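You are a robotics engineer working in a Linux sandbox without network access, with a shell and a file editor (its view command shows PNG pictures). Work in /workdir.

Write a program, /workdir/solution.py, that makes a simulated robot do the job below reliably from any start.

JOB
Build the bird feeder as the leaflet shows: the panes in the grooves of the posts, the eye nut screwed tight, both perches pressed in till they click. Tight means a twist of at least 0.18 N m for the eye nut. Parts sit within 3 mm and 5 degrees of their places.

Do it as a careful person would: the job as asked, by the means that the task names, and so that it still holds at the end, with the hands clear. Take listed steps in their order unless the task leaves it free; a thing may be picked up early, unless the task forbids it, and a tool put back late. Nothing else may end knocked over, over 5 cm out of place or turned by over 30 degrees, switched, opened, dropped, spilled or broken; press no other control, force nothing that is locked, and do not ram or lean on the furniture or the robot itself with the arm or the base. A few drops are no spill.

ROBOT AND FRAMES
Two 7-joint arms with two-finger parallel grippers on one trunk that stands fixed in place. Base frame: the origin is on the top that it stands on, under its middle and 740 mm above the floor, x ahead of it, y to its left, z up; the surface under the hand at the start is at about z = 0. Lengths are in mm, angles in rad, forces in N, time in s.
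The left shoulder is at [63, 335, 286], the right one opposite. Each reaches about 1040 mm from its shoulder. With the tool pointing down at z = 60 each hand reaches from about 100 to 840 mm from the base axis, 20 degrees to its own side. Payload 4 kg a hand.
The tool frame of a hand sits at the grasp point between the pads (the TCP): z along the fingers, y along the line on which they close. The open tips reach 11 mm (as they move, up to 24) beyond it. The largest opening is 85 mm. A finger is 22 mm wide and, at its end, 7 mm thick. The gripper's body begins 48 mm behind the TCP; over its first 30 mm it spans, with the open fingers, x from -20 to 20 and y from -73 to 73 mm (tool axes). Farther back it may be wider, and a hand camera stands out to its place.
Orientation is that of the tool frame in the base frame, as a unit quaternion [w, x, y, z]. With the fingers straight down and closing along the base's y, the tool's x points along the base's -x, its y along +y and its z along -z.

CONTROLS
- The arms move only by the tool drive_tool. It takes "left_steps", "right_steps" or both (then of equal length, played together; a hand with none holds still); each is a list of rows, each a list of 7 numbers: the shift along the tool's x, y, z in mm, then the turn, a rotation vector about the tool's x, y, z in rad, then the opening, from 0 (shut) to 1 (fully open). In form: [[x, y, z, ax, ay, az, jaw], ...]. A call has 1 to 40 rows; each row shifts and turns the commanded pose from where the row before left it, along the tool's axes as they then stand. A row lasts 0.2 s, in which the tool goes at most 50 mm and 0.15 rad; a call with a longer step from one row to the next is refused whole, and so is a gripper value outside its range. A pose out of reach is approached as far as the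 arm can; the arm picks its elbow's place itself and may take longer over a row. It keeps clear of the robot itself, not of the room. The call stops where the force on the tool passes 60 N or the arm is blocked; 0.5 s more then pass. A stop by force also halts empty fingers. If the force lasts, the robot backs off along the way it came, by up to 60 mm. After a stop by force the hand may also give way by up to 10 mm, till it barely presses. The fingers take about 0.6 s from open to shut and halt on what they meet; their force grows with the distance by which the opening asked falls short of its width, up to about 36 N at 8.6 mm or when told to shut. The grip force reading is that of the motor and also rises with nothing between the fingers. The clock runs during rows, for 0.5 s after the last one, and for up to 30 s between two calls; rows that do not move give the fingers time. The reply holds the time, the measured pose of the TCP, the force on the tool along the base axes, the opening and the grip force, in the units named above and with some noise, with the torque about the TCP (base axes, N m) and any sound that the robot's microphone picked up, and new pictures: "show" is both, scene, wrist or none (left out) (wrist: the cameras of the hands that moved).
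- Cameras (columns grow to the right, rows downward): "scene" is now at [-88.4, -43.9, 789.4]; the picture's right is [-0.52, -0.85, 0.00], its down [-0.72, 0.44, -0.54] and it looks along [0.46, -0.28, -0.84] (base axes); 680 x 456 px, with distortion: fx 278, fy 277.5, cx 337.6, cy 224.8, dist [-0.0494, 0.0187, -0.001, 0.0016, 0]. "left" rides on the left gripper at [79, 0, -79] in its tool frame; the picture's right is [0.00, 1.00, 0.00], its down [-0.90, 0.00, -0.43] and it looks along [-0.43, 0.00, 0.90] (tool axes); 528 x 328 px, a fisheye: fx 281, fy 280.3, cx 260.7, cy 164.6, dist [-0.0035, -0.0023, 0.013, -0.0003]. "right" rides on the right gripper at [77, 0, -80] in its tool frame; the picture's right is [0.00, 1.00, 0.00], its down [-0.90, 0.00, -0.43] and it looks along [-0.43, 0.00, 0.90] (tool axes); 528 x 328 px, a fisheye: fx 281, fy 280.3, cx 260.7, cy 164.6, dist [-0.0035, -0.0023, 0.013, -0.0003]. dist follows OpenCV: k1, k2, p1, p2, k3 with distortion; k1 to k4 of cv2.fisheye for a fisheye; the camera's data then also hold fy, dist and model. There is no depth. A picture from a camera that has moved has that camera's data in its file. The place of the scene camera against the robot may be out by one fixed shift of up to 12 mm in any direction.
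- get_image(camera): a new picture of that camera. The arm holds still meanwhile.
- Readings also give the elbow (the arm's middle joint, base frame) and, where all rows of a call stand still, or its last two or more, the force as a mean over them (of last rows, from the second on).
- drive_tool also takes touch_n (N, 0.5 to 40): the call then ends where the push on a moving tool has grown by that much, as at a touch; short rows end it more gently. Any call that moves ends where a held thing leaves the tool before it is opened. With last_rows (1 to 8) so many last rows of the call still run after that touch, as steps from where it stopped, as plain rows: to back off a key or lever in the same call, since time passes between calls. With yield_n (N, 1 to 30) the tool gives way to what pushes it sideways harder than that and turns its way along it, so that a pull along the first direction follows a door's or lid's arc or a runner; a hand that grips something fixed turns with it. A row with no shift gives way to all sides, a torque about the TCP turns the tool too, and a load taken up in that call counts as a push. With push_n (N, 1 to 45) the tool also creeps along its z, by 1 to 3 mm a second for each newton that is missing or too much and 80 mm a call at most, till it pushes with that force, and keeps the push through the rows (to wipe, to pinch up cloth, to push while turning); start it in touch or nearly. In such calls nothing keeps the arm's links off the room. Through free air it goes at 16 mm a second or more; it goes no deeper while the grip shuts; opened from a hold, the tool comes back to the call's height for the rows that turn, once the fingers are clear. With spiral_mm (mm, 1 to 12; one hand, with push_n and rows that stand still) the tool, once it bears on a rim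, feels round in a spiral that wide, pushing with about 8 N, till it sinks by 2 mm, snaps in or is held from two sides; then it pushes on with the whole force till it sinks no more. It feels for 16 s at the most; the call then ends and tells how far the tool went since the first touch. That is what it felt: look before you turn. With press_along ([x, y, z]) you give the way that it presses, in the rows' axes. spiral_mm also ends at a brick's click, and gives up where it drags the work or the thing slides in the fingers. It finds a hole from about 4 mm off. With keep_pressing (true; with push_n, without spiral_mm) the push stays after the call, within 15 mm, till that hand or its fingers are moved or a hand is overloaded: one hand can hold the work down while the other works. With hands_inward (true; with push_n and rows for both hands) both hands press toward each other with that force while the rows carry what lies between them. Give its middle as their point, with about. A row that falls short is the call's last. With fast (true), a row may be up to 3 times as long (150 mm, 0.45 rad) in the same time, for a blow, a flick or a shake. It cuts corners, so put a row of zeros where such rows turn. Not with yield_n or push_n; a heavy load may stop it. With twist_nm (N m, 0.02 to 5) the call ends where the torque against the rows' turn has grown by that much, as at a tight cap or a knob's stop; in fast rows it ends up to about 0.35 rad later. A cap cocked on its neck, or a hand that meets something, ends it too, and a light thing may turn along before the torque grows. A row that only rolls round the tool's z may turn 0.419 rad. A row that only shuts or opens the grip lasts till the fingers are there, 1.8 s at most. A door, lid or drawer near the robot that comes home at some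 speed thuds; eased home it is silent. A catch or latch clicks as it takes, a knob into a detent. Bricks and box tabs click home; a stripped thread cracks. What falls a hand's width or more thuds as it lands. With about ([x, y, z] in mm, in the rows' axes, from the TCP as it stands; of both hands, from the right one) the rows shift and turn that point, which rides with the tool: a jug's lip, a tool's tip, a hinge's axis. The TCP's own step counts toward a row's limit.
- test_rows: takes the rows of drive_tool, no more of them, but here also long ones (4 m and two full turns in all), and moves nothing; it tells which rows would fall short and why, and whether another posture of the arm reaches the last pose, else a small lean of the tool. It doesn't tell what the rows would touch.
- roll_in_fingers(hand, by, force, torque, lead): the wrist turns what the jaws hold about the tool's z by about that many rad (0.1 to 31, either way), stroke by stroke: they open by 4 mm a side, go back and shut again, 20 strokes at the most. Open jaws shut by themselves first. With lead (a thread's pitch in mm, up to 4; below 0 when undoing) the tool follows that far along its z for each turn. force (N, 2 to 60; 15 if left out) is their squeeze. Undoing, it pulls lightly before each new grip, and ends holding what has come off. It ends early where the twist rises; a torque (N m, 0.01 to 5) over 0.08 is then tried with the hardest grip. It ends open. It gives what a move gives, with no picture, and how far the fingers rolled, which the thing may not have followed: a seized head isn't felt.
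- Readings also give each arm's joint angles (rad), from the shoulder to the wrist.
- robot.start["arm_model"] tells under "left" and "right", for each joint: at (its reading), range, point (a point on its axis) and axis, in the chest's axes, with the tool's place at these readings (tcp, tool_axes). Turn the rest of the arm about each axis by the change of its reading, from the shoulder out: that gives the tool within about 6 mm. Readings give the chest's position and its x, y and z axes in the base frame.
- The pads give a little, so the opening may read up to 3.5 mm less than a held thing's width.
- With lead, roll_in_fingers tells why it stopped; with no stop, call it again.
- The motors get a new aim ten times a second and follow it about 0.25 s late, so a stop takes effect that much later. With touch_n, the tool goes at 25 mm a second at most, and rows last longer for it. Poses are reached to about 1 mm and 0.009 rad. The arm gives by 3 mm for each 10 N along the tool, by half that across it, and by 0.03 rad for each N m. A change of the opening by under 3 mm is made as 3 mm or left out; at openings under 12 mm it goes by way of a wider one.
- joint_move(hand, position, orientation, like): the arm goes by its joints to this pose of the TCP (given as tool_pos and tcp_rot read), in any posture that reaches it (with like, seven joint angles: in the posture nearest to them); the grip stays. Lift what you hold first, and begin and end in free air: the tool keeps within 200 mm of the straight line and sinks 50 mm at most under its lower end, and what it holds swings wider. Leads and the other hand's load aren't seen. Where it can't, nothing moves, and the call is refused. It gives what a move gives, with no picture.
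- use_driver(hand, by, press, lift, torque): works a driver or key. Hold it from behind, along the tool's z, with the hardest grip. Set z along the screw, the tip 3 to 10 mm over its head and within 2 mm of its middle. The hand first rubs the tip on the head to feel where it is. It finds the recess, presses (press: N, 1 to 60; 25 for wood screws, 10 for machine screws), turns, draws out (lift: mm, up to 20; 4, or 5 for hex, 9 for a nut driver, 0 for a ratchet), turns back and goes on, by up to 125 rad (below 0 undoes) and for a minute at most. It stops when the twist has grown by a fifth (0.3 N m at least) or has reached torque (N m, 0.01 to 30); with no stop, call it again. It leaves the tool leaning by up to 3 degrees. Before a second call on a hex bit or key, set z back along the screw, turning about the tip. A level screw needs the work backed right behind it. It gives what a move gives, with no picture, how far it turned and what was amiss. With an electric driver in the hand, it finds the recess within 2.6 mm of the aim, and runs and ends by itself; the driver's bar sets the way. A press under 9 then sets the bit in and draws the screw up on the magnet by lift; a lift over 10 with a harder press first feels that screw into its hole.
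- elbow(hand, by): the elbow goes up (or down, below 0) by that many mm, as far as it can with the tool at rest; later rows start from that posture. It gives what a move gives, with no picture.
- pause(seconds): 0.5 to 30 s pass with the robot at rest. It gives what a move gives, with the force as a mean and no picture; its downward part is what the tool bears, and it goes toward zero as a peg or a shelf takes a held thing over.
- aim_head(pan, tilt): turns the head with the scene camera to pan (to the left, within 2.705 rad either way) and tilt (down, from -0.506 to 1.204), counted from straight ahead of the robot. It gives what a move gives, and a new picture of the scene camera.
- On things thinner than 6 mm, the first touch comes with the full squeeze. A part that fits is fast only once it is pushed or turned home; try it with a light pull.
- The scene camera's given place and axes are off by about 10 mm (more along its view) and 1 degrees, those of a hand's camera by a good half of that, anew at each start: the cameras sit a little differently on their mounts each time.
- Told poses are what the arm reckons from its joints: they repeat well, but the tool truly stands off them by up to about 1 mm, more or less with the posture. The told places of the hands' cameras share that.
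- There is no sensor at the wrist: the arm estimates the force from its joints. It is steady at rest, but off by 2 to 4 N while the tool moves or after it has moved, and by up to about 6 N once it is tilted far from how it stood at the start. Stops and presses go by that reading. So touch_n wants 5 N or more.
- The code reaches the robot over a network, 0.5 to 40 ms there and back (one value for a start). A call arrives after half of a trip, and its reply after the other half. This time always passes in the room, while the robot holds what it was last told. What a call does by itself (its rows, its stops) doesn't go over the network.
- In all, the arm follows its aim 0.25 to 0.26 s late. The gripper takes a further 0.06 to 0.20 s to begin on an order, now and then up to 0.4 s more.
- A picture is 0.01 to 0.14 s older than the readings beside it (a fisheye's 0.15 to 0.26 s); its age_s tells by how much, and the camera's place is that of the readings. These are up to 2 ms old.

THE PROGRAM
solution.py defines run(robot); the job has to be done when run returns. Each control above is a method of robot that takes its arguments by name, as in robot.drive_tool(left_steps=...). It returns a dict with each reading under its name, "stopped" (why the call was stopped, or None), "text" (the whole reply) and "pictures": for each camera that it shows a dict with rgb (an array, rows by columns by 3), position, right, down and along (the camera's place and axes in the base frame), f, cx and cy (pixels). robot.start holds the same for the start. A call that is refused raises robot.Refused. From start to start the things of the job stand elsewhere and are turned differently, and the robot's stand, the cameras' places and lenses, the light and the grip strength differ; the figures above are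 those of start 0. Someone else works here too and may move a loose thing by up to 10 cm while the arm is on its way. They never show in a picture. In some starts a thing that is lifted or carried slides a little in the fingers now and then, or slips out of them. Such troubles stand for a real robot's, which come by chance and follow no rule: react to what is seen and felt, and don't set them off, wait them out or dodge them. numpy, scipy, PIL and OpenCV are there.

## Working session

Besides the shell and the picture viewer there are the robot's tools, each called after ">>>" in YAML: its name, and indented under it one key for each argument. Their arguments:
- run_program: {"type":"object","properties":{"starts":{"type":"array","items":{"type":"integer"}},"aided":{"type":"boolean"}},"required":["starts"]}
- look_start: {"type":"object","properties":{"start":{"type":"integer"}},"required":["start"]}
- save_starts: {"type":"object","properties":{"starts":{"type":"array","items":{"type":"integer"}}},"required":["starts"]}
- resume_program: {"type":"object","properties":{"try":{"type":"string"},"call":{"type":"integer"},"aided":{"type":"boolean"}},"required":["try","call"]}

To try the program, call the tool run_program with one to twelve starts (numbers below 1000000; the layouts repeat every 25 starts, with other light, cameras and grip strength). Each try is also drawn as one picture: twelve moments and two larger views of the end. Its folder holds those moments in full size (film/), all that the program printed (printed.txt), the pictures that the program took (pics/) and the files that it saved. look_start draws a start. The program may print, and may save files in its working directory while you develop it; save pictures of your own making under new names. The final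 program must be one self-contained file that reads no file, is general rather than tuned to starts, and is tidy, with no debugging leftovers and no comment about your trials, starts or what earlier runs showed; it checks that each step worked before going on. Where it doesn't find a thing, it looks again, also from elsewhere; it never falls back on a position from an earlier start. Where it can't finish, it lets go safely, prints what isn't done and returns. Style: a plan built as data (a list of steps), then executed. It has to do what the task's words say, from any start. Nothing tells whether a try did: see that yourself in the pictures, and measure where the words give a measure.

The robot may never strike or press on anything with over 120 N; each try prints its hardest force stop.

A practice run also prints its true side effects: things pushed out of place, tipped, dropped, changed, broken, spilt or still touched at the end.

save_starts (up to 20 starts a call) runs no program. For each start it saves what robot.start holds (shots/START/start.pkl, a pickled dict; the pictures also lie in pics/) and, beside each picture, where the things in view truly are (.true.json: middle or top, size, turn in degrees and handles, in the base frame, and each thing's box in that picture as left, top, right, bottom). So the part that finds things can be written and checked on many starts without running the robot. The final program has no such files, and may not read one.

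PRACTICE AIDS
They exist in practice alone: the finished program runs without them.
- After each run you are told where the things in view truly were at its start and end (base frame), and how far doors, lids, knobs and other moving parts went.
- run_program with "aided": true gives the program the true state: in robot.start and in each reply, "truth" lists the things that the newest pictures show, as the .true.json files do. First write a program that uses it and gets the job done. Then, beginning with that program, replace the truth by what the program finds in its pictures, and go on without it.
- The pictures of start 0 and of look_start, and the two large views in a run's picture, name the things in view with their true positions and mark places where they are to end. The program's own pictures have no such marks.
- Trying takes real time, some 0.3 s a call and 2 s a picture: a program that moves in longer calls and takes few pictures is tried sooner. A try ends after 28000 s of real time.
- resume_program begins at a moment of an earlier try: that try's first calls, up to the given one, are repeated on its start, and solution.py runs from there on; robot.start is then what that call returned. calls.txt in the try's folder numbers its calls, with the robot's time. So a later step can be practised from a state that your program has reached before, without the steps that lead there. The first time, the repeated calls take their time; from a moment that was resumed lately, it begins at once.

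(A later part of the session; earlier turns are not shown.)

```bash
cd /workdir && cat src/40_arm.py src/50_bench.py
```

```text
# ---------------------------------------------------------------- the arms

class Trouble(Exception):
    """A step did not go as planned."""
    weight = 1


class Blocked(Trouble):
    """A hand met something on its way."""
    weight = 4


class Dropped(Trouble):
    """What the hand held has left it."""


FULL_GAP, UPPER_ARM, FOREARM, WRIST_TO_TCP = 85.0, 421.0, 314.0, 309.5
GIVE = np.array([0.15, 0.15, 0.3])      # mm for each N along the tool's axes
CAMERA = shift(78, 0, -80) @ turn("y", -25.5) @ turn("z", 90)


def upright(place, yaw):
    """The tool pointing down; at yaw 0 its camera is on the robot's side."""
    return shift(*place) @ turn("z", yaw) @ DOWN


def looking(target, distance, yaw, pitch):
    """The tool's pose for a view of a point, along a heading and so far off the plumb line."""
    camera = turn("z", yaw) @ turn("y", 25.5 - pitch) @ DOWN @ CAMERA
    camera[:3, 3] = target - distance * camera[:3, 2]
    return camera @ inv(CAMERA)


class Arm:
    """Rows count from the pose last asked for, which the arm only comes near: the aim keeps track of it."""

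    def __init__(self, robot, side, sounds):
        self.robot, self.side, self.sounds = robot, side, sounds
        self.shoulder = np.array([60.0, 330.0 if side == "left" else -330.0, 286.0])
        self.parked = upright((330, 420 if side == "left" else -560, 340), 180)
        self.mount, self.first_pictures, self.cast = np.zeros(6), [], None
        self.read(robot.start)
        self.aim, self.landings = self.pose, 1
        self.opening = min(self.gap, FULL_GAP)

    def read(self, reply):
        w, x, y, z = reply[f"{self.side}_tcp_rot"]
        self.pose = shift(*reply[f"{self.side}_tool_pos"])
        self.pose[:3, :3] = Rotation.from_quat([x, y, z, w]).as_matrix()
        self.gap = reply[f"{self.side}_finger_gap"]
        self.force = np.array(reply[f"{self.side}_wrist_force"])
        self.moment = np.array(reply[f"{self.side}_moment"])
        self.sounds += [line for line in reply["text"].splitlines() if line.startswith("heard")]
        self.reply = reply
        return reply

    def links(self, tool):
        """The upper arm and the forearm for a pose, with the elbow as high as it goes."""
        span = tool[:3, 3] - WRIST_TO_TCP * tool[:3, 2] - self.shoulder
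        length, way = np.linalg.norm(span), unit(span)
        ahead = (length ** 2 + UPPER_ARM ** 2 - FOREARM ** 2) / (2 * length)
        upper = way * ahead + unit(UP - way * way[2]) * np.sqrt(max(UPPER_ARM ** 2 - ahead ** 2, 0))
        return upper, span - upper

    def strain(self, tool):
        """How near a pose is to the limits of the arm: 1 is at a limit. The right upper arm has to clear the leaflet."""
        along, (upper, forearm) = tool[:3, 2], self.links(tool)
        length, slope = np.linalg.norm(upper + forearm), heading(upper[::2])
        bend, roll = angle_between(forearm, along), angle_between(np.cross(along, forearm), tool[:3, 1])
        return max((length - 500) / 228, (450 - length) / 170, (bend - 75) / 38, (45 - bend) / 33, roll / 168,
                   (48 - slope) / 25 * (self.side == "right"))

    def posture(self, tool):
        """Place, lean and yaw, with the yaw counted so that the wrist never turns through its stop."""
        along = tool[:3, 2]
        lean = unit(np.cross(along, UP)) * np.radians(angle_between(-UP, along))
        bearing = heading(tool[:3, 3] - WRIST_TO_TCP * along - self.shoulder)
        yaw = heading(-(twist(np.r_[0, 0, 0, -lean]) @ tool)[:3, 0])
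        return np.r_[tool[:3, 3], lean, bearing + (yaw - bearing) % 360]

    def between(self, a, b, step=40.0, swing=8.0):
        """The poses from a to b, in steps of so many mm and degrees at the most."""
        a, b = self.posture(a), self.posture(b)
        change = b - a
        turned = np.degrees(np.linalg.norm(change[3:6])) + abs(change[6])
        count = int(max(np.linalg.norm(change[:3]) / step, turned / swing)) + 1
        return [twist(p[:6]) @ turn("z", p[6]) @ DOWN for p in a + np.outer(np.arange(1, count + 1) / count, change)]

    def play(self, rows, **options):
        """Plays rows of steps with the present opening; returns why they stopped, if they did."""
        for first in range(0, len(rows), 40):
            batch = [[*map(float, row), float(self.opening / FULL_GAP)] for row in rows[first:first + 40]]
            try:
                stopped = self.read(self.robot.drive_tool(**{f"{self.side}_steps": batch}, **options))["stopped"]
            except self.robot.Refused as refusal:
                raise Trouble(f"a move was refused ({refusal})") from refusal
            for row in batch:
                self.aim = self.aim @ twist(row)
            if stopped or "push_n" in options or self.error(self.aim) > 4:
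                push = options.get("push_n", 0) * (not stopped) * np.array(options.get("press_along", UP))
                self.aim, self.landings = self.pose @ shift(*push * GIVE), int(not push.any())
            elif np.any(rows):
                self.landings += 1
                self.aim = blend(self.aim, self.pose, max(1 / self.landings, 0.2))
            if stopped and "left the tool" in stopped:
                raise Dropped("the part slipped out of the fingers")
            if stopped:
                return stopped
        return None

    def follow(self, poses, **options):
        return self.play([untwist(inv(a) @ b) for a, b in zip([self.aim] + poses, poses)], **options)

    def move(self, *goals, step=45.0, **options):
        """Goes through the goals in straight lines, coming to rest at each."""
        poses = [self.aim]
        for goal in goals:
            poses += self.between(poses[-1], goal, step) + [goal]
        return self.follow(poses[1:], **options)

    def press(self, way, force, rows=3, **options):
        """Creeps along a direction till the hand pushes with this force."""
        return self.play(np.zeros((rows, 6)), push_n=force, press_along=(way @ self.pose[:3, :3]).tolist(), **options)

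    def lift_elbow(self):
        sag = self.shoulder[2] + self.links(self.pose)[0][2] - self.reply[f"{self.side}_elbow"][2]
        if sag > 8:
            self.read(self.robot.elbow(hand=self.side, by=float(sag)))
            note("elbow", sag, self.shoulder[2] + self.links(self.pose)[0][2] - self.reply[f"{self.side}_elbow"][2], self.pose, self.aim)
            self.aim, self.landings = self.pose, 0

    def error(self, goal):
        return np.linalg.norm(goal[:3, 3] - self.pose[:3, 3])

    def grip(self, opening):
        self.opening = opening
        self.play(np.zeros((1, 6)))

    def picture(self):
        self.play(np.zeros((1, 6)), show="wrist")
        picture = self.reply["pictures"][self.side]
        if len(self.first_pictures) < 3:
            self.first_pictures.append(picture)
            self.cast = table_tone(self.first_pictures)
        return View(picture, self.pose, self.gap, self.mount, self.cast)


# ---------------------------------------------------------------- what stands where, and ways between it

LEFT, MIDDLE, RIGHT = (535.0, 60.0, 0.0), (525.0, -220.0, 0.0), (525.0, -500.0, 0.0)
LAY_BYS = {"left": (550.0, 315.0, 0.0), "right": (570.0, -738.0, 0.0)}
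HUBS = [upright((500, y, z), yaw) for z in (300, 380) for y in (-220, -450, 0) for yaw in (180, 90, 270)]
CLEAR_HEIGHT, GOOD_ROOM, HOVER = 240.0, 6.0, 15.0
STROKE_END = 90.0               # the hand's yaw after each half turn of the nut
EYE_LEVEL = 239.5               # the hand's height for turning it
TIGHT = 0.18


@dataclass(eq=False)
class Part:
    kind: Kind
    pose: np.ndarray
    lost: bool = True           # then its pose only tells where to look first
    seat: np.ndarray = None     # its pose in the floor's frame, once it is built in
    home: np.ndarray = None     # where it was found first
    fast: bool = False          # clicked in
    misses: tuple = ()          # grips that did not get hold of it

    @property
    def middle(self):
        return apply(self.pose, (self.kind.shape.low + self.kind.shape.high) / 2)


@dataclass(eq=False)
class Target:
    """Where a part is to go: a pose in the frame of the floor or of a board or, with no base, on the table."""
    base: Part
    place: np.ndarray
    entry: float                # how far above that the part begins to engage
    short: float = 0.0          # how far above it the fingers have to let go
    toll: float = 0.0           # how much less it is liked than others

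    @property
    def pose(self):
        return self.base.pose @ self.place if self.base else self.place


def backed_off(tool, by=45.0):
    return tool @ shift(z=-by)


class Bench:
    def __init__(self, robot):
        self.sounds = []                # since a part was last taken up
        self.left, self.right = Arm(robot, "left", self.sounds), Arm(robot, "right", self.sounds)
        self.arm = self.right           # the one that works
        kit = [(FLOORS, 1, MIDDLE), (RACKS, 1, RIGHT), (POSTS, 4, RIGHT), (PANES, 4, RIGHT), (ROOFS, 1, LEFT),
               (CONES, 1, LEFT), (NUTS, 1, LEFT), (BOARDS, 1, LEFT), (PERCHES, 2, LEFT)]
        self.parts = [Part(kind, shift(*spot)) for kind, count, spot in kit for _ in range(count)]
        self.floor, self.rack, self.board = (self.loose(kind)[0] for kind in (FLOORS, RACKS, BOARDS))
        self.load = self.grip = self.in_hand = self.target = self.unchecked = None

    def loose(self, kind):
        return [part for part in self.parts if part.kind is kind and part.seat is None]

    def built(self, kind=None):
        return [part for part in self.parts if kind in (None, part.kind) and part.seat is not None]

    def put(self, part, pose):
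        """Notes where a part is; what is built in goes with the floor."""
        part.pose, part.lost = pose, False
        if part.seat is not None:
            part.seat = inv(self.floor.pose) @ pose
        for each in self.built():
            each.pose = self.floor.pose @ each.seat

    def things(self, *without):
        """The shapes and poses of all that is known, but for some parts."""
        if self.load is not None:
            self.load.pose = self.arm.pose @ self.in_hand
        return [(part.kind.shape, part.pose) for part in self.parts
                if not part.lost and part not in without] + [(FURNITURE, np.eye(4))]

    def other(self, arm):
        return self.left if arm is self.right else self.right

    def laden(self, arm):
        return arm is self.arm and self.load is not None

    def fixtures(self, *without):
        """As things, with the floor where it was last while it is lost."""
        return self.things(*without) + [(FLOOR, self.floor.pose)] * self.floor.lost

    def obstacles(self, arm):
        other = self.other(arm)
        return self.fixtures(self.load if arm is self.arm else None) + [(hand(other.gap), other.pose)]

    def room(self, tool, gap, obstacles, within, laden=False):
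        """The least distance from the hand, and from its load if asked, to the table and the obstacles."""
        for shape, pose in [(hand(gap), tool)] + ([(self.load.kind.shape, tool @ self.in_hand)] if laden else []):
            within = min(within, (shape.skin @ pose[2, :3]).min() + pose[2, 3])
            back = inv(pose)
            for other, where in obstacles:
                if within > -1:
                    within = shape.gap(other, back @ where, within)
        return within

    def fits(self, tool):
        """Whether the working hand has ample room at a pose, within the reach of its arm."""
        arm, fixtures = self.arm, self.fixtures(self.load)
        return arm.strain(tool) < 0.94 and self.room(tool, max(arm.gap, arm.opening), fixtures, 13.0, self.laden(arm)) > 12

    def route(self, arm, goal, margin):
        """A clear way to a pose: up, across and down; if need be with a step aside at its ends, or through a hub."""
        obstacles, laden = self.obstacles(arm), self.laden(arm)
        limit = max(1.0, arm.strain(arm.aim)) if arm is self.arm else 1.4      # the way to the lookout needs a straight wrist
        lowest = (CLEAR_HEIGHT + self.hang() * laden) * self.floor.lost

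        def room(pose):
            return self.room(pose, arm.gap if laden else max(arm.gap, arm.opening), obstacles, margin, laden)

        def clear(a, b, least):
            poses = arm.between(a, b, 15.0, 6.0)
            poses = poses[2::4] + poses[::4] + poses[1::2]
            return all(arm.strain(pose) <= limit for pose in poses) and all(room(pose) >= least for pose in poses)

        def exits(end, asides):
            """Ways from a pose to the open air: the length of each, and its corners."""
            least = min(room(end) - 2, margin / 2)
            outward = unit((end - self.floor.pose)[:3, 3] * (1, 1, 0))
            for aside in [0 * UP, 70 * outward, -90 * end[:3, 2], -120 * end[:3, 2] * (1, 1, 0)][:1 + 3 * asides]:
                corners = [end] + [shift(*aside) @ end] * bool(aside.any())
                for by in range(0, 330, 30):
                    pose = raised(corners[-1], by)
                    if not clear(raised(pose, -30) if by else end, pose, least):
                        break
                    if pose[2, 3] >= lowest and room(pose) >= 0.8 * margin:
                        yield by + 2 * np.linalg.norm(aside), corners + [pose] * (by > 0)

        for asides in (False, True):
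            ends = list(exits(arm.aim, asides)), list(exits(goal, asides))
            for (_, out), (_, back) in sorted(itertools.product(*ends), key=lambda pair: pair[0][0] + pair[1][0])[:300]:
                if clear(out[-1], back[-1], 0.75 * margin):
                    return out[1:] + back[::-1]
        for hub in HUBS:
            out, back = (next((way for _, way in ways if clear(way[-1], hub, 0.75 * margin)), None) for ways in ends)
            if out and back:
                return out[1:] + [hub] + back[::-1]
        return None

    def drive(self, arm, route):
        if route is None:
            raise Trouble(f"no clear way for the {arm.side} hand")
        if min(heading(arm.links(pose)[0][::2]) for pose in route) < 36 and arm is self.right:
            arm.lift_elbow()
        stopped = arm.move(*route, step=30.0 if self.laden(arm) else 45.0)
        if not stopped and 1.5 < arm.error(route[-1]) < 15:
            stopped = arm.move(route[-1])
        if stopped or arm.error(route[-1]) > 5:
            self.floor.lost = True
            raise Blocked(f"the {arm.side} hand did not get where it was sent")

    def travel(self, goal):
        """Takes the working hand to a pose. The other one gets out of the way, unless it watches and is not in it."""
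        route = self.watching and goal[1, 3] < self.floor.pose[1, 3] + 120 and self.route(self.arm, goal, 14.0)
        if not route:
            self.park()
        self.drive(self.arm, route or self.route(self.arm, goal, 14.0) or self.route(self.arm, goal, 6.0))

    def hang(self):
        """How far the load hangs under the fingertips."""
        if self.load is None:
            return 0.0
        return max(self.arm.pose[2, 3] - 24 - apply(self.arm.pose @ self.in_hand, self.load.kind.shape.skin)[:, 2].min(), 0)

    def rise(self):
        """Goes straight up till the hand and its load clear the top of the rod, as far as that is free."""
        arm, obstacles = self.arm, self.obstacles(self.arm)
        least = min(self.room(arm.aim, arm.gap, obstacles, 8.0) - 2, 3.0)
        goal = arm.aim
        while goal[2, 3] < CLEAR_HEIGHT + self.hang() and arm.strain(raised(goal, 10)) < 0.98 \
                and self.room(raised(goal, 10), arm.gap, obstacles, 8.0) >= least:
            goal = raised(goal, 10)
        if goal is not arm.aim:
            arm.move(goal, step=25.0)

    def park(self):
        idle = self.other(self.arm)
        if idle.error(idle.parked) > 20:
            self.drive(idle, self.route(idle, idle.parked, 14.0) or self.route(idle, idle.parked, 6.0))

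    def use(self, arm):
        """Makes an arm the working one."""
        if arm is not self.arm:
            self.park()
        self.arm = arm
        return arm

    @property
    def lookout(self):
        """Where the left hand's camera sees the feeder from the side."""
        return looking(self.floor.pose[:3, 3] + (0, 0, 120), 330, -52, 74)

    @property
    def watching(self):
        return self.arm is self.right and self.left.error(self.lookout) < 25

    def watch(self):
        """Sends the left hand to its lookout, if there is room for it."""
        if self.arm is self.right and not self.watching:
            if self.room(self.lookout, self.left.gap, self.obstacles(self.left), 25.0) == 25:
                route = self.route(self.left, self.lookout, 20.0)
                if route:
                    self.drive(self.left, route)
```

```bash
cd /workdir && cat src/55_looking.py
```

```text
# ---------------------------------------------------------------- keeping track of the parts

FLAT = (4, 4, 0.7, 0.1, 0.1, 3)


def views_round(bench, spot, distance, pitch):
    """Pictures of a place from three sides, as far as the hand gets there."""
    arm, views = bench.arm, []
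    bench.park()
    bearing, slant = heading(np.subtract(spot, arm.shoulder)), CHANCE.uniform(-8, 8)
    for yaw in (60, 180, 300)[::1 if arm.posture(arm.pose)[6] < bearing + 180 else -1]:
        tools = [looking(np.array(spot), distance + farther, bearing + yaw + slant + aside, pitch + steeper)
                 for farther in (0, 50, 110) for steeper in (0, 12, -12) for aside in (0, 30, -30)]
        for tool in itertools.islice(filter(bench.fits, tools), 5):
            if bench.route(arm, tool, 14.0):
                bench.travel(tool)
                views.append(arm.picture())
                break
    if not views:
        raise Trouble("the hand cannot get where it would see enough")
    return views


def look_over(bench, spot):
    """Pictures of a place from high up. Loose things that are not where they were count as lost."""
    if bench.load is None:
        bench.use(bench.right if spot[1] < 200 else bench.left)
    tall = bool(bench.built(POSTS)) and np.linalg.norm((bench.floor.middle - spot)[:2]) < 130
    views = views_round(bench, (*spot[:2], 70 * tall), 360 + bench.hang(), 22)
    for part in bench.parts:
        near = np.linalg.norm((part.middle - spot)[:2]) < 130
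        if near and part.seat is None and part is not bench.load and not part.lost:
            part.lost = not confirm(bench, part, views)
    return views


def as_built(bench, part):
    """The kind to look for, and all the other things. The floor is one shape with what is built on it."""
    with_it = bench.built() if part is bench.floor else []
    shape = Shape().add(part.kind.shape, np.eye(4))
    for each in with_it:
        shape.add(each.kind.shape, each.seat)
    return replace(part.kind, shape=shape) if with_it else part.kind, bench.things(part, *with_it)


def trusted(pose, before, views):
    """A fitted pose. One level view tells too little of how far off a thing is, so that stays as it was."""
    way = views[0].camera[:3, 2]
    return pose if len(views) > 1 or way[2] < -0.3 else shift(*way * (way @ (before - pose)[:3, 3])) @ pose


def confirm(bench, part, views, *trials, enough=SURE):
    """How surely the pictures show a part, whose pose is then mended; 0 if that is not enough.

    Each trial gives a slack, poses to start from and, if they are guessed, True.
    """
    kind, others = as_built(bench, part)
    best = (None, 0.0)
    for slack, poses, *guessed in trials or [((3, 1, 1), [part.pose]) if kind.grips else ((4, 0.7, 0.1), [levelled(part.pose)])]:
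        if best[1] < QUITE_SURE:
            found = recognise(kind, poses, views, slack, others, any(guessed), margin=4.0 * (part.seat is not None))
            best = max(best, found, key=lambda each: each[1])
    pose, sure = best
    note("seen", part, pose, sure, views)
    if sure < enough:
        return 0.0
    bench.put(part, trusted(nearest_turn(kind, pose, part.pose), part.pose, views))
    return sure


def nearest_turn(kind, pose, like):
    return max((pose @ spin for spin in kind.turns), key=lambda each: np.trace(like[:3, :3].T @ each[:3, :3]))


def holders(bench, kind, part):
    """The places in the rack that a part of this kind comes in, but for those that others take up."""
    places = {POSTS: [shift(x, y, RACK_TOP - TENON) for x, y in rack_holes()],
              PANES: [shift(x, y, BOARD_TOP) @ turn("z", 90) for x, y in pane_slots()]}.get(kind, [])
    taken = [nearest_turn(kind, other.pose, bench.rack.pose @ turn("z", 90))[:3, 3]
             for other in bench.loose(kind) if other is not part and not other.lost]
    return [place for place in places
            if all(np.linalg.norm((bench.rack.pose @ place)[:3, 3] - other) > 12 for other in taken)]


def free_seats(bench, kind):
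    """Those farthest from the rack come first. The nearest is the easiest to get at, so it is saved for last."""
    taken = [nearest_seat(part)[:3, 3] for part in bench.built(kind)]
    seats = [seat for seat in kind.seats if not any(np.allclose(seat[:3, 3], other) for other in taken)]
    seats.sort(key=lambda seat: -(bench.floor.pose @ seat)[1, 3])
    return [Target(bench.floor, seat, kind.entry, toll=0.3 * rank + 3 * (kind.slender and 0 < rank == len(seats) - 1))
            for rank, seat in enumerate(seats)]


def slot_of(bench, part):
    """Where in the rack's frame a pane stands, taken as upright, if it is in one of the slots."""
    for slot in holders(bench, PANES, part) * (part.kind is PANES):
        off = nearest_turn(PANES, inv(bench.rack.pose @ slot) @ part.pose, UPRIGHT)
        if np.all(np.abs(off[:3, 3]) < (25, 5, 5)) and off[2, 2] > 0.99:
            return slot @ shift(x=off[0, 3])
    return None


def at_feeder(bench, part):
    return np.all(np.abs(apply(inv(bench.floor.pose), part.middle)[:2]) < (150, 105))


def locate(bench, part, views, spot):
    """Whether the pictures of a place show a lost part: in a holder or a seat, standing elsewhere, or fallen.

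    What is found faintly, in an unlikely place or at the feeder has to bear a closer look.
    """
    (kind, others), last, new = as_built(bench, part), part.pose, part.home is None
    standing = (nearest_turn(kind, pose, last) for pose in guesses(kind, views, others, spot, 220, tumbled=False))
    if not kind.grips:
        return confirm(bench, part, views, ((4, 0.7, 0.1), [levelled(last)]), ((3, 0.3, 0.1), standing))
    likely = [bench.rack.pose @ place @ turn("x", lean) for place in holders(bench, kind, part)
              for lean in ((-3, 3) if kind is PANES else (0,))]
    likely += [] if new else [last] + [target.pose for target in free_seats(bench, kind)]
    likely = [pose for pose in likely if np.linalg.norm(pose[:2, 3] - spot[:2]) < 220]
    likely = [((1.5, 1, 1), likely)] + [((3, 2, 0.5), standing, True)] * new
    fallen = [((3, 3, 3), guesses(kind, views, others, spot, 200, tumbled=True), True)]
    for trials in (likely, fallen):
        sure = confirm(bench, part, views, *trials, enough=0.5)
        if sure >= QUITE_SURE and trials is likely and not at_feeder(bench, part):
            return True
        if sure and confirm(bench, part, views_round(bench, part.middle, 190 + bench.hang(), 25), ((2, 2, 2), [part.pose])):
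            return True
    part.pose, part.lost = last, True
    return False


def find_parts(bench, *kinds):
    """Looks for the lost parts of some kinds, or of all: first where they are likeliest, then all along the table.

    Other lost parts are only sought in the pictures that this takes.
    """
    looks, tried = [], []

    def needed(part):
        return not kinds or part.kind in (FLOORS, *kinds)

    def look_at(spot):
        spot = np.clip(spot, (430, -700, 0), (620, 300, 0))
        if all(np.linalg.norm(spot - seen) > 50 for _, seen in looks):
            looks.append((look_over(bench, spot), spot))
        return min(looks, key=lambda look: np.linalg.norm(look[1] - spot))

    while lost := [part for part in bench.parts if part.lost and part not in tried]:
        part = max(lost, key=needed)
        tried.append(part)
        spots = [part.middle] + sorted((LEFT, MIDDLE, RIGHT), key=lambda spot: abs(spot[1] - part.middle[1]))
        searched = []
        for views, spot in map(look_at, spots) if needed(part) else list(looks):
            if views not in searched and locate(bench, part, views, spot):
                if part.home is None:
                    part.home = part.pose
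                break
            searched.append(views)
    for part in bench.parts:
        if part.lost and needed(part):
            raise Trouble(f"the {part.kind.name} is not to be seen")


def calibrate(bench):
    """Finds the floor, and from views of it all round, where the right hand's camera truly sits."""
    arm, floor, slack = bench.arm, bench.floor, (10, 10, 0.1, 0.05, 0.05, 4)
    bench.rise()
    views, poses = views_round(bench, (*floor.pose[:2, 3], 0), 360, 22), []
    for view in views:
        rough = guesses(FLOORS, [view], bench.things(floor), floor.pose[:3, 3], 250, tumbled=False)
        pose, sure = recognise(FLOORS, rough, [view], (5, 8, 0.5), bench.things(floor))
        poses += [nearest_turn(FLOORS, pose, np.eye(4))] if sure >= SURE else []
    if poses:
        floor.pose = levelled(np.mean(poses, axis=0))
    if len(poses) < max(len(views), 2) or apart(FLOORS, poses[0], poses[-1]) > 45:
        raise Trouble("the floor is not clearly seen")
    bench.put(floor, fit_mount(FLOOR, floor.pose, views, slack, bench.things(floor), poses)[0])

    def beside_rod(yaw):
        return shift(*floor.pose[:3, 3]) @ turn("z", yaw) @ upright((45, 0, 125), 0)

    yaws = (50, 140, 230, 320)[::1 if arm.posture(arm.pose)[6] < 180 else -1]
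    bench.travel(raised(beside_rod(yaws[0]), 120))
    for last, yaw in zip((None, yaws[0]) + yaws[:-1], yaws[:1] + yaws):
        if last is not None:
            arm.follow([beside_rod(each) for each in np.linspace(last, yaw, 13)] if last != yaw
                       else arm.between(arm.aim, beside_rod(yaw)))
        views.append(arm.picture())
        if fit(FLOOR, floor.pose, views[-1:], (2, 2, 2, 0.5, 0.5, 1), bench.things(floor))[1] < 0.7:
            raise Trouble("the floor has moved")
    pose, share = fit_mount(FLOOR, floor.pose, views, slack, bench.things(floor), [floor.pose] * len(views))
    note("mount", arm.mount[:3], np.degrees(arm.mount[3:]), share)
    if share < 0.8:
        raise Trouble("the views of the floor do not agree")
    bench.put(floor, pose)


def calibrate_left(bench):
    """Finds where the left hand's camera truly sits, from views of the plain board and the parts on it."""
    find_parts(bench)
    arm, board, shape = bench.use(bench.left), bench.board, Shape()
    parts = [part for part in bench.parts if part.kind in (BOARDS, CONES, ROOFS, NUTS, PERCHES)]
    for part in parts:
        shape.add(part.kind.shape, inv(board.pose) @ part.pose)
    views, others = views_round(bench, board.middle, 230, 22), bench.things(*parts)
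    seen = [fit(shape, board.pose, [view], (9, 9, 9, 0.8, 0.8, 0.8), others)[0] for view in views]
    share = fit_mount(shape, board.pose, views, (1, 1, 0.5, 0.1, 0.1, 0.3), others, seen)[1]
    note("mount", len(views), arm.mount[:3], np.degrees(arm.mount[3:]), share)
    if share < 0.6:
        arm.mount[:] = 0
        for part in parts:
            part.lost = True
        raise Trouble("the views of the board do not agree")


def sight(bench, base):
    """New pictures of the floor or a board, whose pose is mended unless the load hides it. The left camera joins in
    if it is watching: it learns its own place from the feeder."""
    views = [bench.arm.picture()]
    kind, others = as_built(bench, base)
    shape, pose = kind.shape, base.pose
    if len(views[0].outline(shape, pose, others)[0]) >= 12:
        pose, share = fit(shape, levelled(pose), views, FLAT, others)
        note("seen", base, pose, share, views)
        if share < SURE:
            base.lost = True
            raise Trouble(f"the {kind.name} is not where it was")
        pose = trusted(pose, base.pose, views)
        bench.put(base, pose)
    if bench.watching and base is bench.floor:
        view, others = bench.left.picture(), others + [(hand(bench.arm.gap), bench.arm.pose)]
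        for slack in ((2, 2, 2, 0.3, 0.3, 0.3), (6, 6, 6, 0.6, 0.6, 0.6)):
            seen, share = fit(shape, pose, [view], slack, others, pivot=shift(*apply(pose, (0, 0, 70))))
            note("side", view.n, share, untwist(inv(pose) @ seen)[:3])
            if share >= 0.7:
                view.mount = untwist(inv(view.told) @ pose @ inv(seen) @ view.camera)
                return views + [view]
    return views


def gauge_posts(bench, views):
    """Mends how the posts lean in their sockets: nearly as they did, or hardly at all."""
    for post in bench.built(POSTS):
        others = bench.things(post) + [(hand(bench.arm.gap), bench.arm.pose)]
        starts = [blend(bench.floor.pose @ nearest_seat(post), post.pose, share) for share in (0.8, 0.0)]
        found = [fit(POST, start, views, (0.1, 0.1, 0.2, 1.2, 1.2, 0.7), others, start @ shift(z=TENON)) for start in starts]
        pose, share = max(found, key=lambda each: support(POST, each[0], views, others))
        bench.put(post, pose if share >= FAINT else starts[0])
    note("leans", [lean_of(post) for post in bench.built(POSTS)])


def nearest_seat(part):
    """The seat that a built part is meant to have."""
    return min(part.kind.seats, key=lambda seat: np.linalg.norm(seat[:3, 3] - part.seat[:3, 3]))


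def lean_of(post):
    """How far the top of a post stands off its place, along the floor's x and y."""
    return (apply(post.seat, (0, 0, POST_LENGTH)) - apply(nearest_seat(post), (0, 0, POST_LENGTH)))[:2]


def sight_from_above(bench, spot):
    """Looks down on a place at the feeder: from over the rod or, if that is out of reach, with the arm stretched out."""
    arm = bench.arm
    yaw, outward = arm.posture(arm.pose)[6], heading(spot - arm.shoulder) + 180
    tools = [shift(*spot[:2]) @ turn("z", yaw + more) @ upright((23, 0, height), 0)
             for height in (CLEAR_HEIGHT, CLEAR_HEIGHT + 40) for more in (0, 30, -30, 70, -70)]
    tools += [looking(spot, far, outward + more, pitch) for pitch in (0, -15, -30) for far in (230, 290) for more in (0, -35, 35)]
    bench.travel(next(filter(bench.fits, tools), tools[0]))
    return sight(bench, bench.floor)
```

```bash
cd /workdir && cat src/60_handling.py
```

```text
# ---------------------------------------------------------------- taking a part and setting it in

def suitability(bench, tool, grip, obstacles, rise, at_least):
    """The room that a grip has at a pose and on its way there, less a toll for an awkward posture."""
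    tool = backed_off(tool, 2.0 * grip.feel)
    strain = max(bench.arm.strain(pose) for pose in (tool, backed_off(tool), raised(tool, rise), raised(tool, rise + 100)))
    toll = 8 * max(strain - 0.6, 0) + 0.02 * angle_between(tool[:3, 2], -UP)
    way = [(tool, grip.opening), (tool, grip.width), (backed_off(tool, 20), grip.opening), (backed_off(tool), grip.opening)]
    room = GOOD_ROOM if strain < 0.95 else 0.0
    for pose, gap in way + [(raised(tool, share * rise), grip.width) for share in (0.3, 0.6, 1)]:
        if room > max(at_least + toll, 0.5):
            room = bench.room(pose, gap, obstacles, room)
    return room - toll if room > max(at_least + toll, 0.5) else -np.inf


def best_turn(bench, part, pose, grip, rise, at_least, turns=()):
    """Among the turns of a part that make no difference, the one that suits a grip best: its merit and pose."""
    obstacles, best = bench.fixtures(part), (at_least, None)
    for each in sorted((pose @ spin for spin in turns or part.kind.turns), key=lambda each: (each @ grip.pose)[2, 2]):
        if (each @ grip.pose)[2, 2] < 0.1:
            merit = suitability(bench, each @ grip.pose, grip, obstacles, rise, best[0])
            best = (merit, each) if merit > best[0] else best
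    return best


def best_target(bench, part, grip, targets, at_least=-np.inf):
    """The target that suits a grip best, with its merit."""
    best = (at_least, None)
    for target in targets:
        is_seat = target.base is bench.floor
        for short in np.arange(0, part.kind.slides * is_seat + 1, 6):
            toll, rise = 0.05 * short + target.toll, target.entry + HOVER - short
            if GOOD_ROOM - toll > best[0] < 0.5 * GOOD_ROOM:
                merit, pose = best_turn(bench, part, raised(target.pose, short), grip, rise, best[0] + toll,
                                        part.kind.seat_turns * is_seat)
                if pose is not None:
                    place = target.place @ inv(raised(target.pose, short)) @ pose
                    best = (merit - toll, replace(target, place=place, short=short))
    return best


def unblocked(bench, part, targets):
    """The targets that no other loose part is in the way of."""
    others = [other for other in bench.parts if other.kind.grips and other.seat is None and other is not part and not other.lost]
    return [target for target in targets
            if all(part.kind.shape.gap(other.kind.shape, inv(raised(target.pose, share * target.entry)) @ other.pose, 1.0) > 0.5
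                   for other in others for share in (0, 0.5, 1))]


def seats(bench, part):
    return unblocked(bench, part, free_seats(bench, part.kind))


def homes(bench, part):
    """Places like the one that a part came from, where it can be stood to be taken afresh."""
    kind = part.kind
    if kind.slender:
        places = [place @ spin for place in holders(bench, kind, part) for spin in spins(4 if kind is POSTS else 1)]
        targets = [Target(bench.rack, place, RACK_TOP - place[2, 3]) for place in places]
    else:
        targets = [Target(bench.board, inv(bench.board.pose) @ part.home @ spin, 0.0)
                   for spin in spins({NUTS: 8, ROOFS: 4}.get(kind, 1))]
    return unblocked(bench, part, targets)


def laid(kind, up, spot, bearing):
    """The pose of a part on a spot, with one of its directions up and its head along a bearing."""
    pose = swing(up, UP)
    pose = turn("z", bearing - heading(pose[:3, 0 if kind is PERCHES else 2])) @ pose
    points = apply(pose, kind.shape.skin)
    return shift(*np.subtract(spot, (*points[:, :2].mean(0), points[:, 2].min()))) @ pose


def leads_on(bench, part, pose, goals):
    """Whether a hand could take a part from a pose to one of some goals."""
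    trial, supposed = copy(bench), replace(part, pose=pose, misses=())
    trial.parts, trial.load = [supposed if each is part else each for each in bench.parts], None
    for targets, side in itertools.product(goals, part.kind.hands):
        trial.arm = getattr(bench, side)
        if choose_grip(trial, supposed, targets(trial, supposed), enough=0.0):
            return True
    return False


def lay_bys(bench, part, righted=True):
    """Poses on a free end of the table from which a part can be taken on. It is righted, at least so far that it
    topples into the way in which it lies best, or it is only turned about."""
    kind, spot, up, targets = part.kind, LAY_BYS[bench.arm.side], part.pose[2, :3], []
    rest = max(((lie @ spin)[2, :3] for lie in kind.lies[:1 if righted else None] for spin in spins(4 if righted else 24)),
               key=lambda way: way @ up)
    slants = sorted({min(share * kind.topples * righted, angle_between(rest, up)) for share in (0, 0.5, 1)})
    stands = rest[2] > 0.9 and kind is not PERCHES
    for aside in (0, 40, -40, 80, -80, 130, -130, 180)[:8 if stands else 5]:
        bearing = heading(bench.arm.shoulder - spot) + aside
        pose = laid(kind, rest, spot, bearing)
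        if stands or leads_on(bench, part, pose, (homes, seats) if righted else (homes, lay_bys)):
            targets += [Target(None, laid(kind, apply(swing(rest, up, slant), rest), spot, bearing), 0.0, toll=0.02 * slant)
                        for slant in slants]
    there = [target for target in targets if part is not bench.load and apart(kind, target.pose, part.pose) < 12]
    return unblocked(bench, part, sorted((target for target in targets if target not in there), key=lambda target: target.toll))


def turnabouts(bench, part):
    return lay_bys(bench, part, righted=False)


def choose_grip(bench, part, targets, enough=0.5 * GOOD_ROOM):
    """A grip that takes a part and sets it in one of the targets: the grip, the turn of the part that it is meant
    for, and the target."""
    kind, best = part.kind, (-np.inf, None)
    to_seat = any(target.base is bench.floor for target in targets)
    for grip in [*kind.grips, *kind.spare_grips * (not to_seat)] * bool(targets):
        toll = 2.0 * part.misses.count(grip)
        here, pose = best_turn(bench, part, part.pose, grip, 30.0, best[0] + toll + 0.1)
        if pose is not None and toll < 4:
            there, target = best_target(bench, part, grip, targets, best[0] + toll + 0.1)
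            best = (min(here, there) - toll, (grip, pose, target)) if target else best
        if best[0] > enough:
            break
    note("grip", enough, bench.arm.side, best[0], *(best[1] and ([*kind.grips, *kind.spare_grips].index(best[1][0]), best[1][1] @ best[1][0].pose, best[1][2].pose @ best[1][0].pose, best[1][2].short) or ()))
    return best[1]


def look_closely(bench, part, above):
    """Mends the pose of a part from where the hand sets out to grip it or, if that view is flat or poor, from over it.

    A pane in its slot goes by the rack.
    """
    arm, slot, planned = bench.arm, slot_of(bench, part), part.pose
    if slot is not None:
        bench.travel(above)
        sight(bench, bench.rack)
        part.pose = nearest_turn(PANES, bench.rack.pose @ slot, planned)
        return
    tools = []
    for aside in (0, 60, -60, 120, -120):
        over = (looking(part.middle, far, arm.posture(above)[6] + aside, pitch) for pitch in (20, 35) for far in (190, 240, 290))
        tools += itertools.islice(filter(bench.fits, over), len(tools) < 2)
    steep = unit(part.middle - (above @ CAMERA)[:3, 3])[2] < -0.55
    for tool in [above] + tools if steep else tools + [above]:
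        bench.travel(tool)
        if confirm(bench, part, [arm.picture()], ((3, 0.5, 1), [planned])):
            break
    else:
        part.lost = True
        raise Trouble(f"the {part.kind.name} is not where it was seen")
    turned = twist(np.r_[0, 0, 0, untwist(inv(planned) @ part.pose)[3:] * part.kind.tells])
    part.pose = shift(*(part.pose - planned)[:3, 3]) @ planned @ turned


def holds(arm, grip):
    return abs(arm.gap - grip.width) < min(2.5, grip.width / 2)


def pick(bench, part, goals):
    """Takes a part up for one of its goals, after a close look at it; False if no grip fits."""
    arm, slot = bench.arm, slot_of(bench, part)
    if slot is not None:
        part.pose = bench.rack.pose @ slot
    for _ in range(4):
        choice = choose_grip(bench, part, goals(bench, part))
        if choice is None:
            return False
        grip, planned, target = choice
        part.pose, arm.opening = planned, max(grip.opening, min(arm.opening, 40))
        look_closely(bench, part, backed_off(planned @ grip.pose))
        if apart(part.kind, planned, part.pose) < 5:
            break
    tool = part.pose @ grip.pose
    if arm.error(backed_off(tool)) > 10:
        bench.travel(backed_off(tool))
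    arm.opening = grip.opening
    stopped = arm.move(backed_off(tool, 35), backed_off(tool, 14), step=15.0)
    stopped = stopped or arm.move(backed_off(tool, -3.0 * grip.feel), step=1.5 if grip.feel else 4.0, touch_n=6)
    if stopped and grip.feel:
        arm.move(raised(arm.aim, 1.2))
    if arm.error(tool) < 6:
        arm.grip(0)
    note("gripped", arm.gap, untwist(inv(tool) @ arm.pose)[:3])
    if not holds(arm, grip):
        arm.grip(grip.opening)
        arm.move(backed_off(arm.aim), step=10.0)
        part.lost, part.misses = True, (*part.misses, grip)
        raise Trouble(f"the fingers missed the {part.kind.name}")
    between_pads = untwist(inv(arm.pose) @ tool) * (1, 0, 1, 0, 1, 0)
    bench.load, bench.grip, bench.in_hand, bench.target = part, grip, twist(between_pads) @ inv(grip.pose), target
    part.misses = ()
    bench.sounds.clear()
    arm.move(raised(arm.aim, 30), step=8.0)
    return True


def take(bench, kind):
    """Takes up a loose part for its seat or, if no grip allows that, for a place from which it can be taken afresh.

    A stray part comes first if it lies at the feeder, and last if it lies among the others.
    """
    parts = sorted(bench.loose(kind), key=lambda part: np.linalg.norm(part.middle - bench.floor.middle))
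    strays = [part for part in parts if all(apart(kind, home.pose, part.pose) > 8 for home in homes(bench, part))]
    for part in sorted(parts, key=lambda part: part in strays and not at_feeder(bench, part)):
        for goals, side in itertools.product([seats] + [homes, lay_bys, turnabouts] * (part in strays), kind.hands):
            bench.use(getattr(bench, side))
            if pick(bench, part, goals):
                return
    for part in parts:
        part.lost, part.misses = True, ()
    raise Trouble(f"no grip fits the {kind.name}")


def retarget(bench, *goals):
    """Gives the load the first of some goals that suits the way in which it is held now."""
    grip = Grip(inv(bench.in_hand), bench.grip.width, bench.grip.opening)
    targets = (best_target(bench, bench.load, grip, each(bench, bench.load))[1] for each in goals)
    bench.target = next(filter(None, targets), bench.target)


def gauge_load(bench, views):
    """Finds how the load sits in the fingers: nearly as it did, or slid and swung between the pads."""
    arm, part, shape = bench.arm, bench.load, bench.load.kind.shape
    others, pads = bench.things(part) + [(hand(arm.gap), arm.pose)], arm.pose @ shift(z=15)
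    found = [fit(shape, part.pose, views, (0.8, 0.6, 0.8, 0.4, 0.7, 0.4), others, pads)]
    for sunk, swung in itertools.product((0, 9, 18), (0, 11, -11, 22, -22)):
        start = raised(pads, -sunk) @ turn("y", swung) @ inv(pads) @ part.pose
        found.append(fit(shape, start, views, (6, 0.6, 6, 0.4, 6, 0.4), others, pads))
    merits = [support(shape, pose, views, others) - 0.2 * apart(part.kind, pose, part.pose) - (number > 0)
              for number, (pose, _) in enumerate(found)]
    pose, share = found[np.argmax(merits)]
    note("held", part, pose, share, views, merits[0], max(merits[1:]), np.argmax(merits))
    if share >= FAINT:
        slid, bench.in_hand = apart(part.kind, pose, part.pose) > 4, inv(arm.pose) @ pose
        if slid:
            retarget(bench, lambda *_: [bench.target], seats, homes, lay_bys, turnabouts)
    return share >= FAINT


def mouth_of(bench):
    """Where the load should be as it begins to engage: a pane goes by the tops of its two posts."""
    target = bench.target
    pose = raised(target.pose, target.entry)
    if bench.load.kind is PANES and target.base is bench.floor:
        posts = sorted(bench.built(POSTS), key=lambda post: np.linalg.norm((post.seat - target.place)[:2, 3]))[:2]
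        tops = sorted(apply(inv(target.place) @ post.seat, (0, 0, POST_LENGTH)).tolist() for post in posts)
        pose = pose @ shift(*np.mean(tops, axis=0)[:2]) @ turn("z", heading(np.subtract(tops[1], tops[0])))
    return pose


def sight_in(bench):
    """Brings the load just above its target, going by pictures of both. A slender one comes in higher, as it may hang low."""
    arm, part = bench.arm, bench.load
    skin, height = part.kind.shape.skin, HOVER + 10 * part.kind.slender
    for _ in range(5):
        if not holds(arm, bench.grip):
            raise Dropped(f"the {part.kind.name} is no longer between the pads")
        base = bench.target.base
        bench.travel(raised(mouth_of(bench), height) @ inv(bench.in_hand))
        if part.kind.slender and base is bench.floor:
            bench.watch()
        views = sight(bench, base) if base else [arm.picture()]
        if part.kind is PANES and base is bench.floor:
            gauge_posts(bench, views)
        if gauge_load(bench, views):
            if np.abs(apply(raised(mouth_of(bench), height), skin) - apply(arm.pose @ bench.in_hand, skin)).max() < 3:
                return True
    return False


def screw(arm, degrees, force, **options):
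    """Turns the hand clockwise, bearing down so that the floor does not turn along."""
    rows, rest = int(degrees / 11.5) + 1, [np.zeros(6)] * 2
    return arm.play(rest + [(0, 0, 0, 0, 0, np.radians(degrees) / rows)] * rows + rest, push_n=force, **options)


def lower(bench):
    """Lowers the load into its target by touch; if it does not get there, lifts it out again and says so."""
    arm, kind, target = bench.arm, bench.load.kind, bench.target
    goal, mouth = (pose @ inv(bench.in_hand) for pose in (target.pose, mouth_of(bench)))

    def height():
        return arm.pose[2, 3] - goal[2, 3]

    arm.move(raised(mouth, 4), step=10.0)
    stopped = arm.move(raised(mouth, -min(7, target.entry - target.short) if target.short else -7), step=1.5, touch_n=6)
    note("entered", bool(stopped), height(), arm.force)
    if target.base is None:
        return True
    if kind is NUTS and target.base is bench.floor:
        if stopped and abs(height() - target.entry + 1) < 2.5:
            screw(arm, max(arm.posture(arm.pose)[6] - STROKE_END, 30), 8, twist_nm=0.4)
            target.place = inv(bench.floor.pose) @ arm.pose @ bench.in_hand
            return True
    elif stopped and height() > max(target.entry - 5, 2) and kind is not PANES:
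        arm.press(-UP, 8, spiral_mm=3)
        note("spiral", height(), arm.pose[:3, 3] - goal[:3, 3])
        goal = shift(*(arm.pose - goal)[:2, 3]) @ goal
    if height() < max(target.entry - 3, 2) and not (kind is NUTS and target.base is bench.floor):
        if height() > target.short + 12:
            arm.move(raised(goal, target.short + 8 * (not target.short)), step=5.0, touch_n=8)
        if not target.short:
            arm.move(raised(goal, -8), step=1.5, touch_n=6)
        if not target.short and height() > 1.2:
            arm.press(-UP, 14)
        note("lowered", height(), arm.force)
        if -6 < height() - target.short < (3 if kind is ROOFS else 8):
            return True
    arm.move(shift(*(arm.aim - mouth)[:2, 3]) @ raised(mouth, HOVER), step=12.0)
    return False


def let_go(bench):
    arm, part, target = bench.arm, bench.load, bench.target
    arm.grip(bench.grip.opening)
    bench.load, part.pose, part.lost = None, target.pose, target.base is None
    if target.base is bench.floor:
        part.seat, bench.unchecked = target.place, part
    arm.move(backed_off(arm.aim, 35), step=12.0)


def place(bench):
    """Sets the load in its target. If that fails again and again, it is to be set down and taken afresh."""
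    for _ in range(3):
        if sight_in(bench) and lower(bench):
            return let_go(bench)
    retarget(bench, homes, lay_bys)
    raise Trouble(f"the {bench.load.kind.name} does not go in")


def put_back(bench):
    retarget(bench, homes, lay_bys, turnabouts)
    place(bench)


def is_seated(bench, part):
    """Whether a part is as near to a seat as it has to be."""
    offs = [untwist(inv(nearest_turn(part.kind, bench.floor.pose @ seat, part.pose)) @ part.pose) for seat in part.kind.seats]
    return any(np.all(np.abs(off) < spread(part.kind.play)) for off in offs)


def inspect(bench):
    """Checks that the part set in last is in its seat; if not, it counts as lost."""
    part = bench.unchecked
    bench.use(bench.right)
    views = sight_from_above(bench, part.middle if part.kind is PERCHES else bench.floor.middle)
    slacks = (0.7, 1.5) if part.kind.slender else (0.4, 2.0) if part.kind is NUTS else (2.0,)
    trials = [((across, 1.5, 0.5), [part.pose]) for across in slacks]
    seen = confirm(bench, part, views, *trials, enough=FAINT)
    note("inspected", seen, untwist(inv(nearest_turn(part.kind, nearest_seat(part), part.seat)) @ part.seat) * (1, 1, 1, 57, 57, 57))
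    bench.unchecked = None
    if not seen or not is_seated(bench, part):
        part.seat, part.lost, part.fast = None, True, False
        raise Trouble(f"the {part.kind.name} does not seem to sit as it should")
    if part.kind is PANES:
        bench.put(part, bench.floor.pose @ nearest_seat(part))
    if part.kind.slender:
        gauge_posts(bench, views)
```

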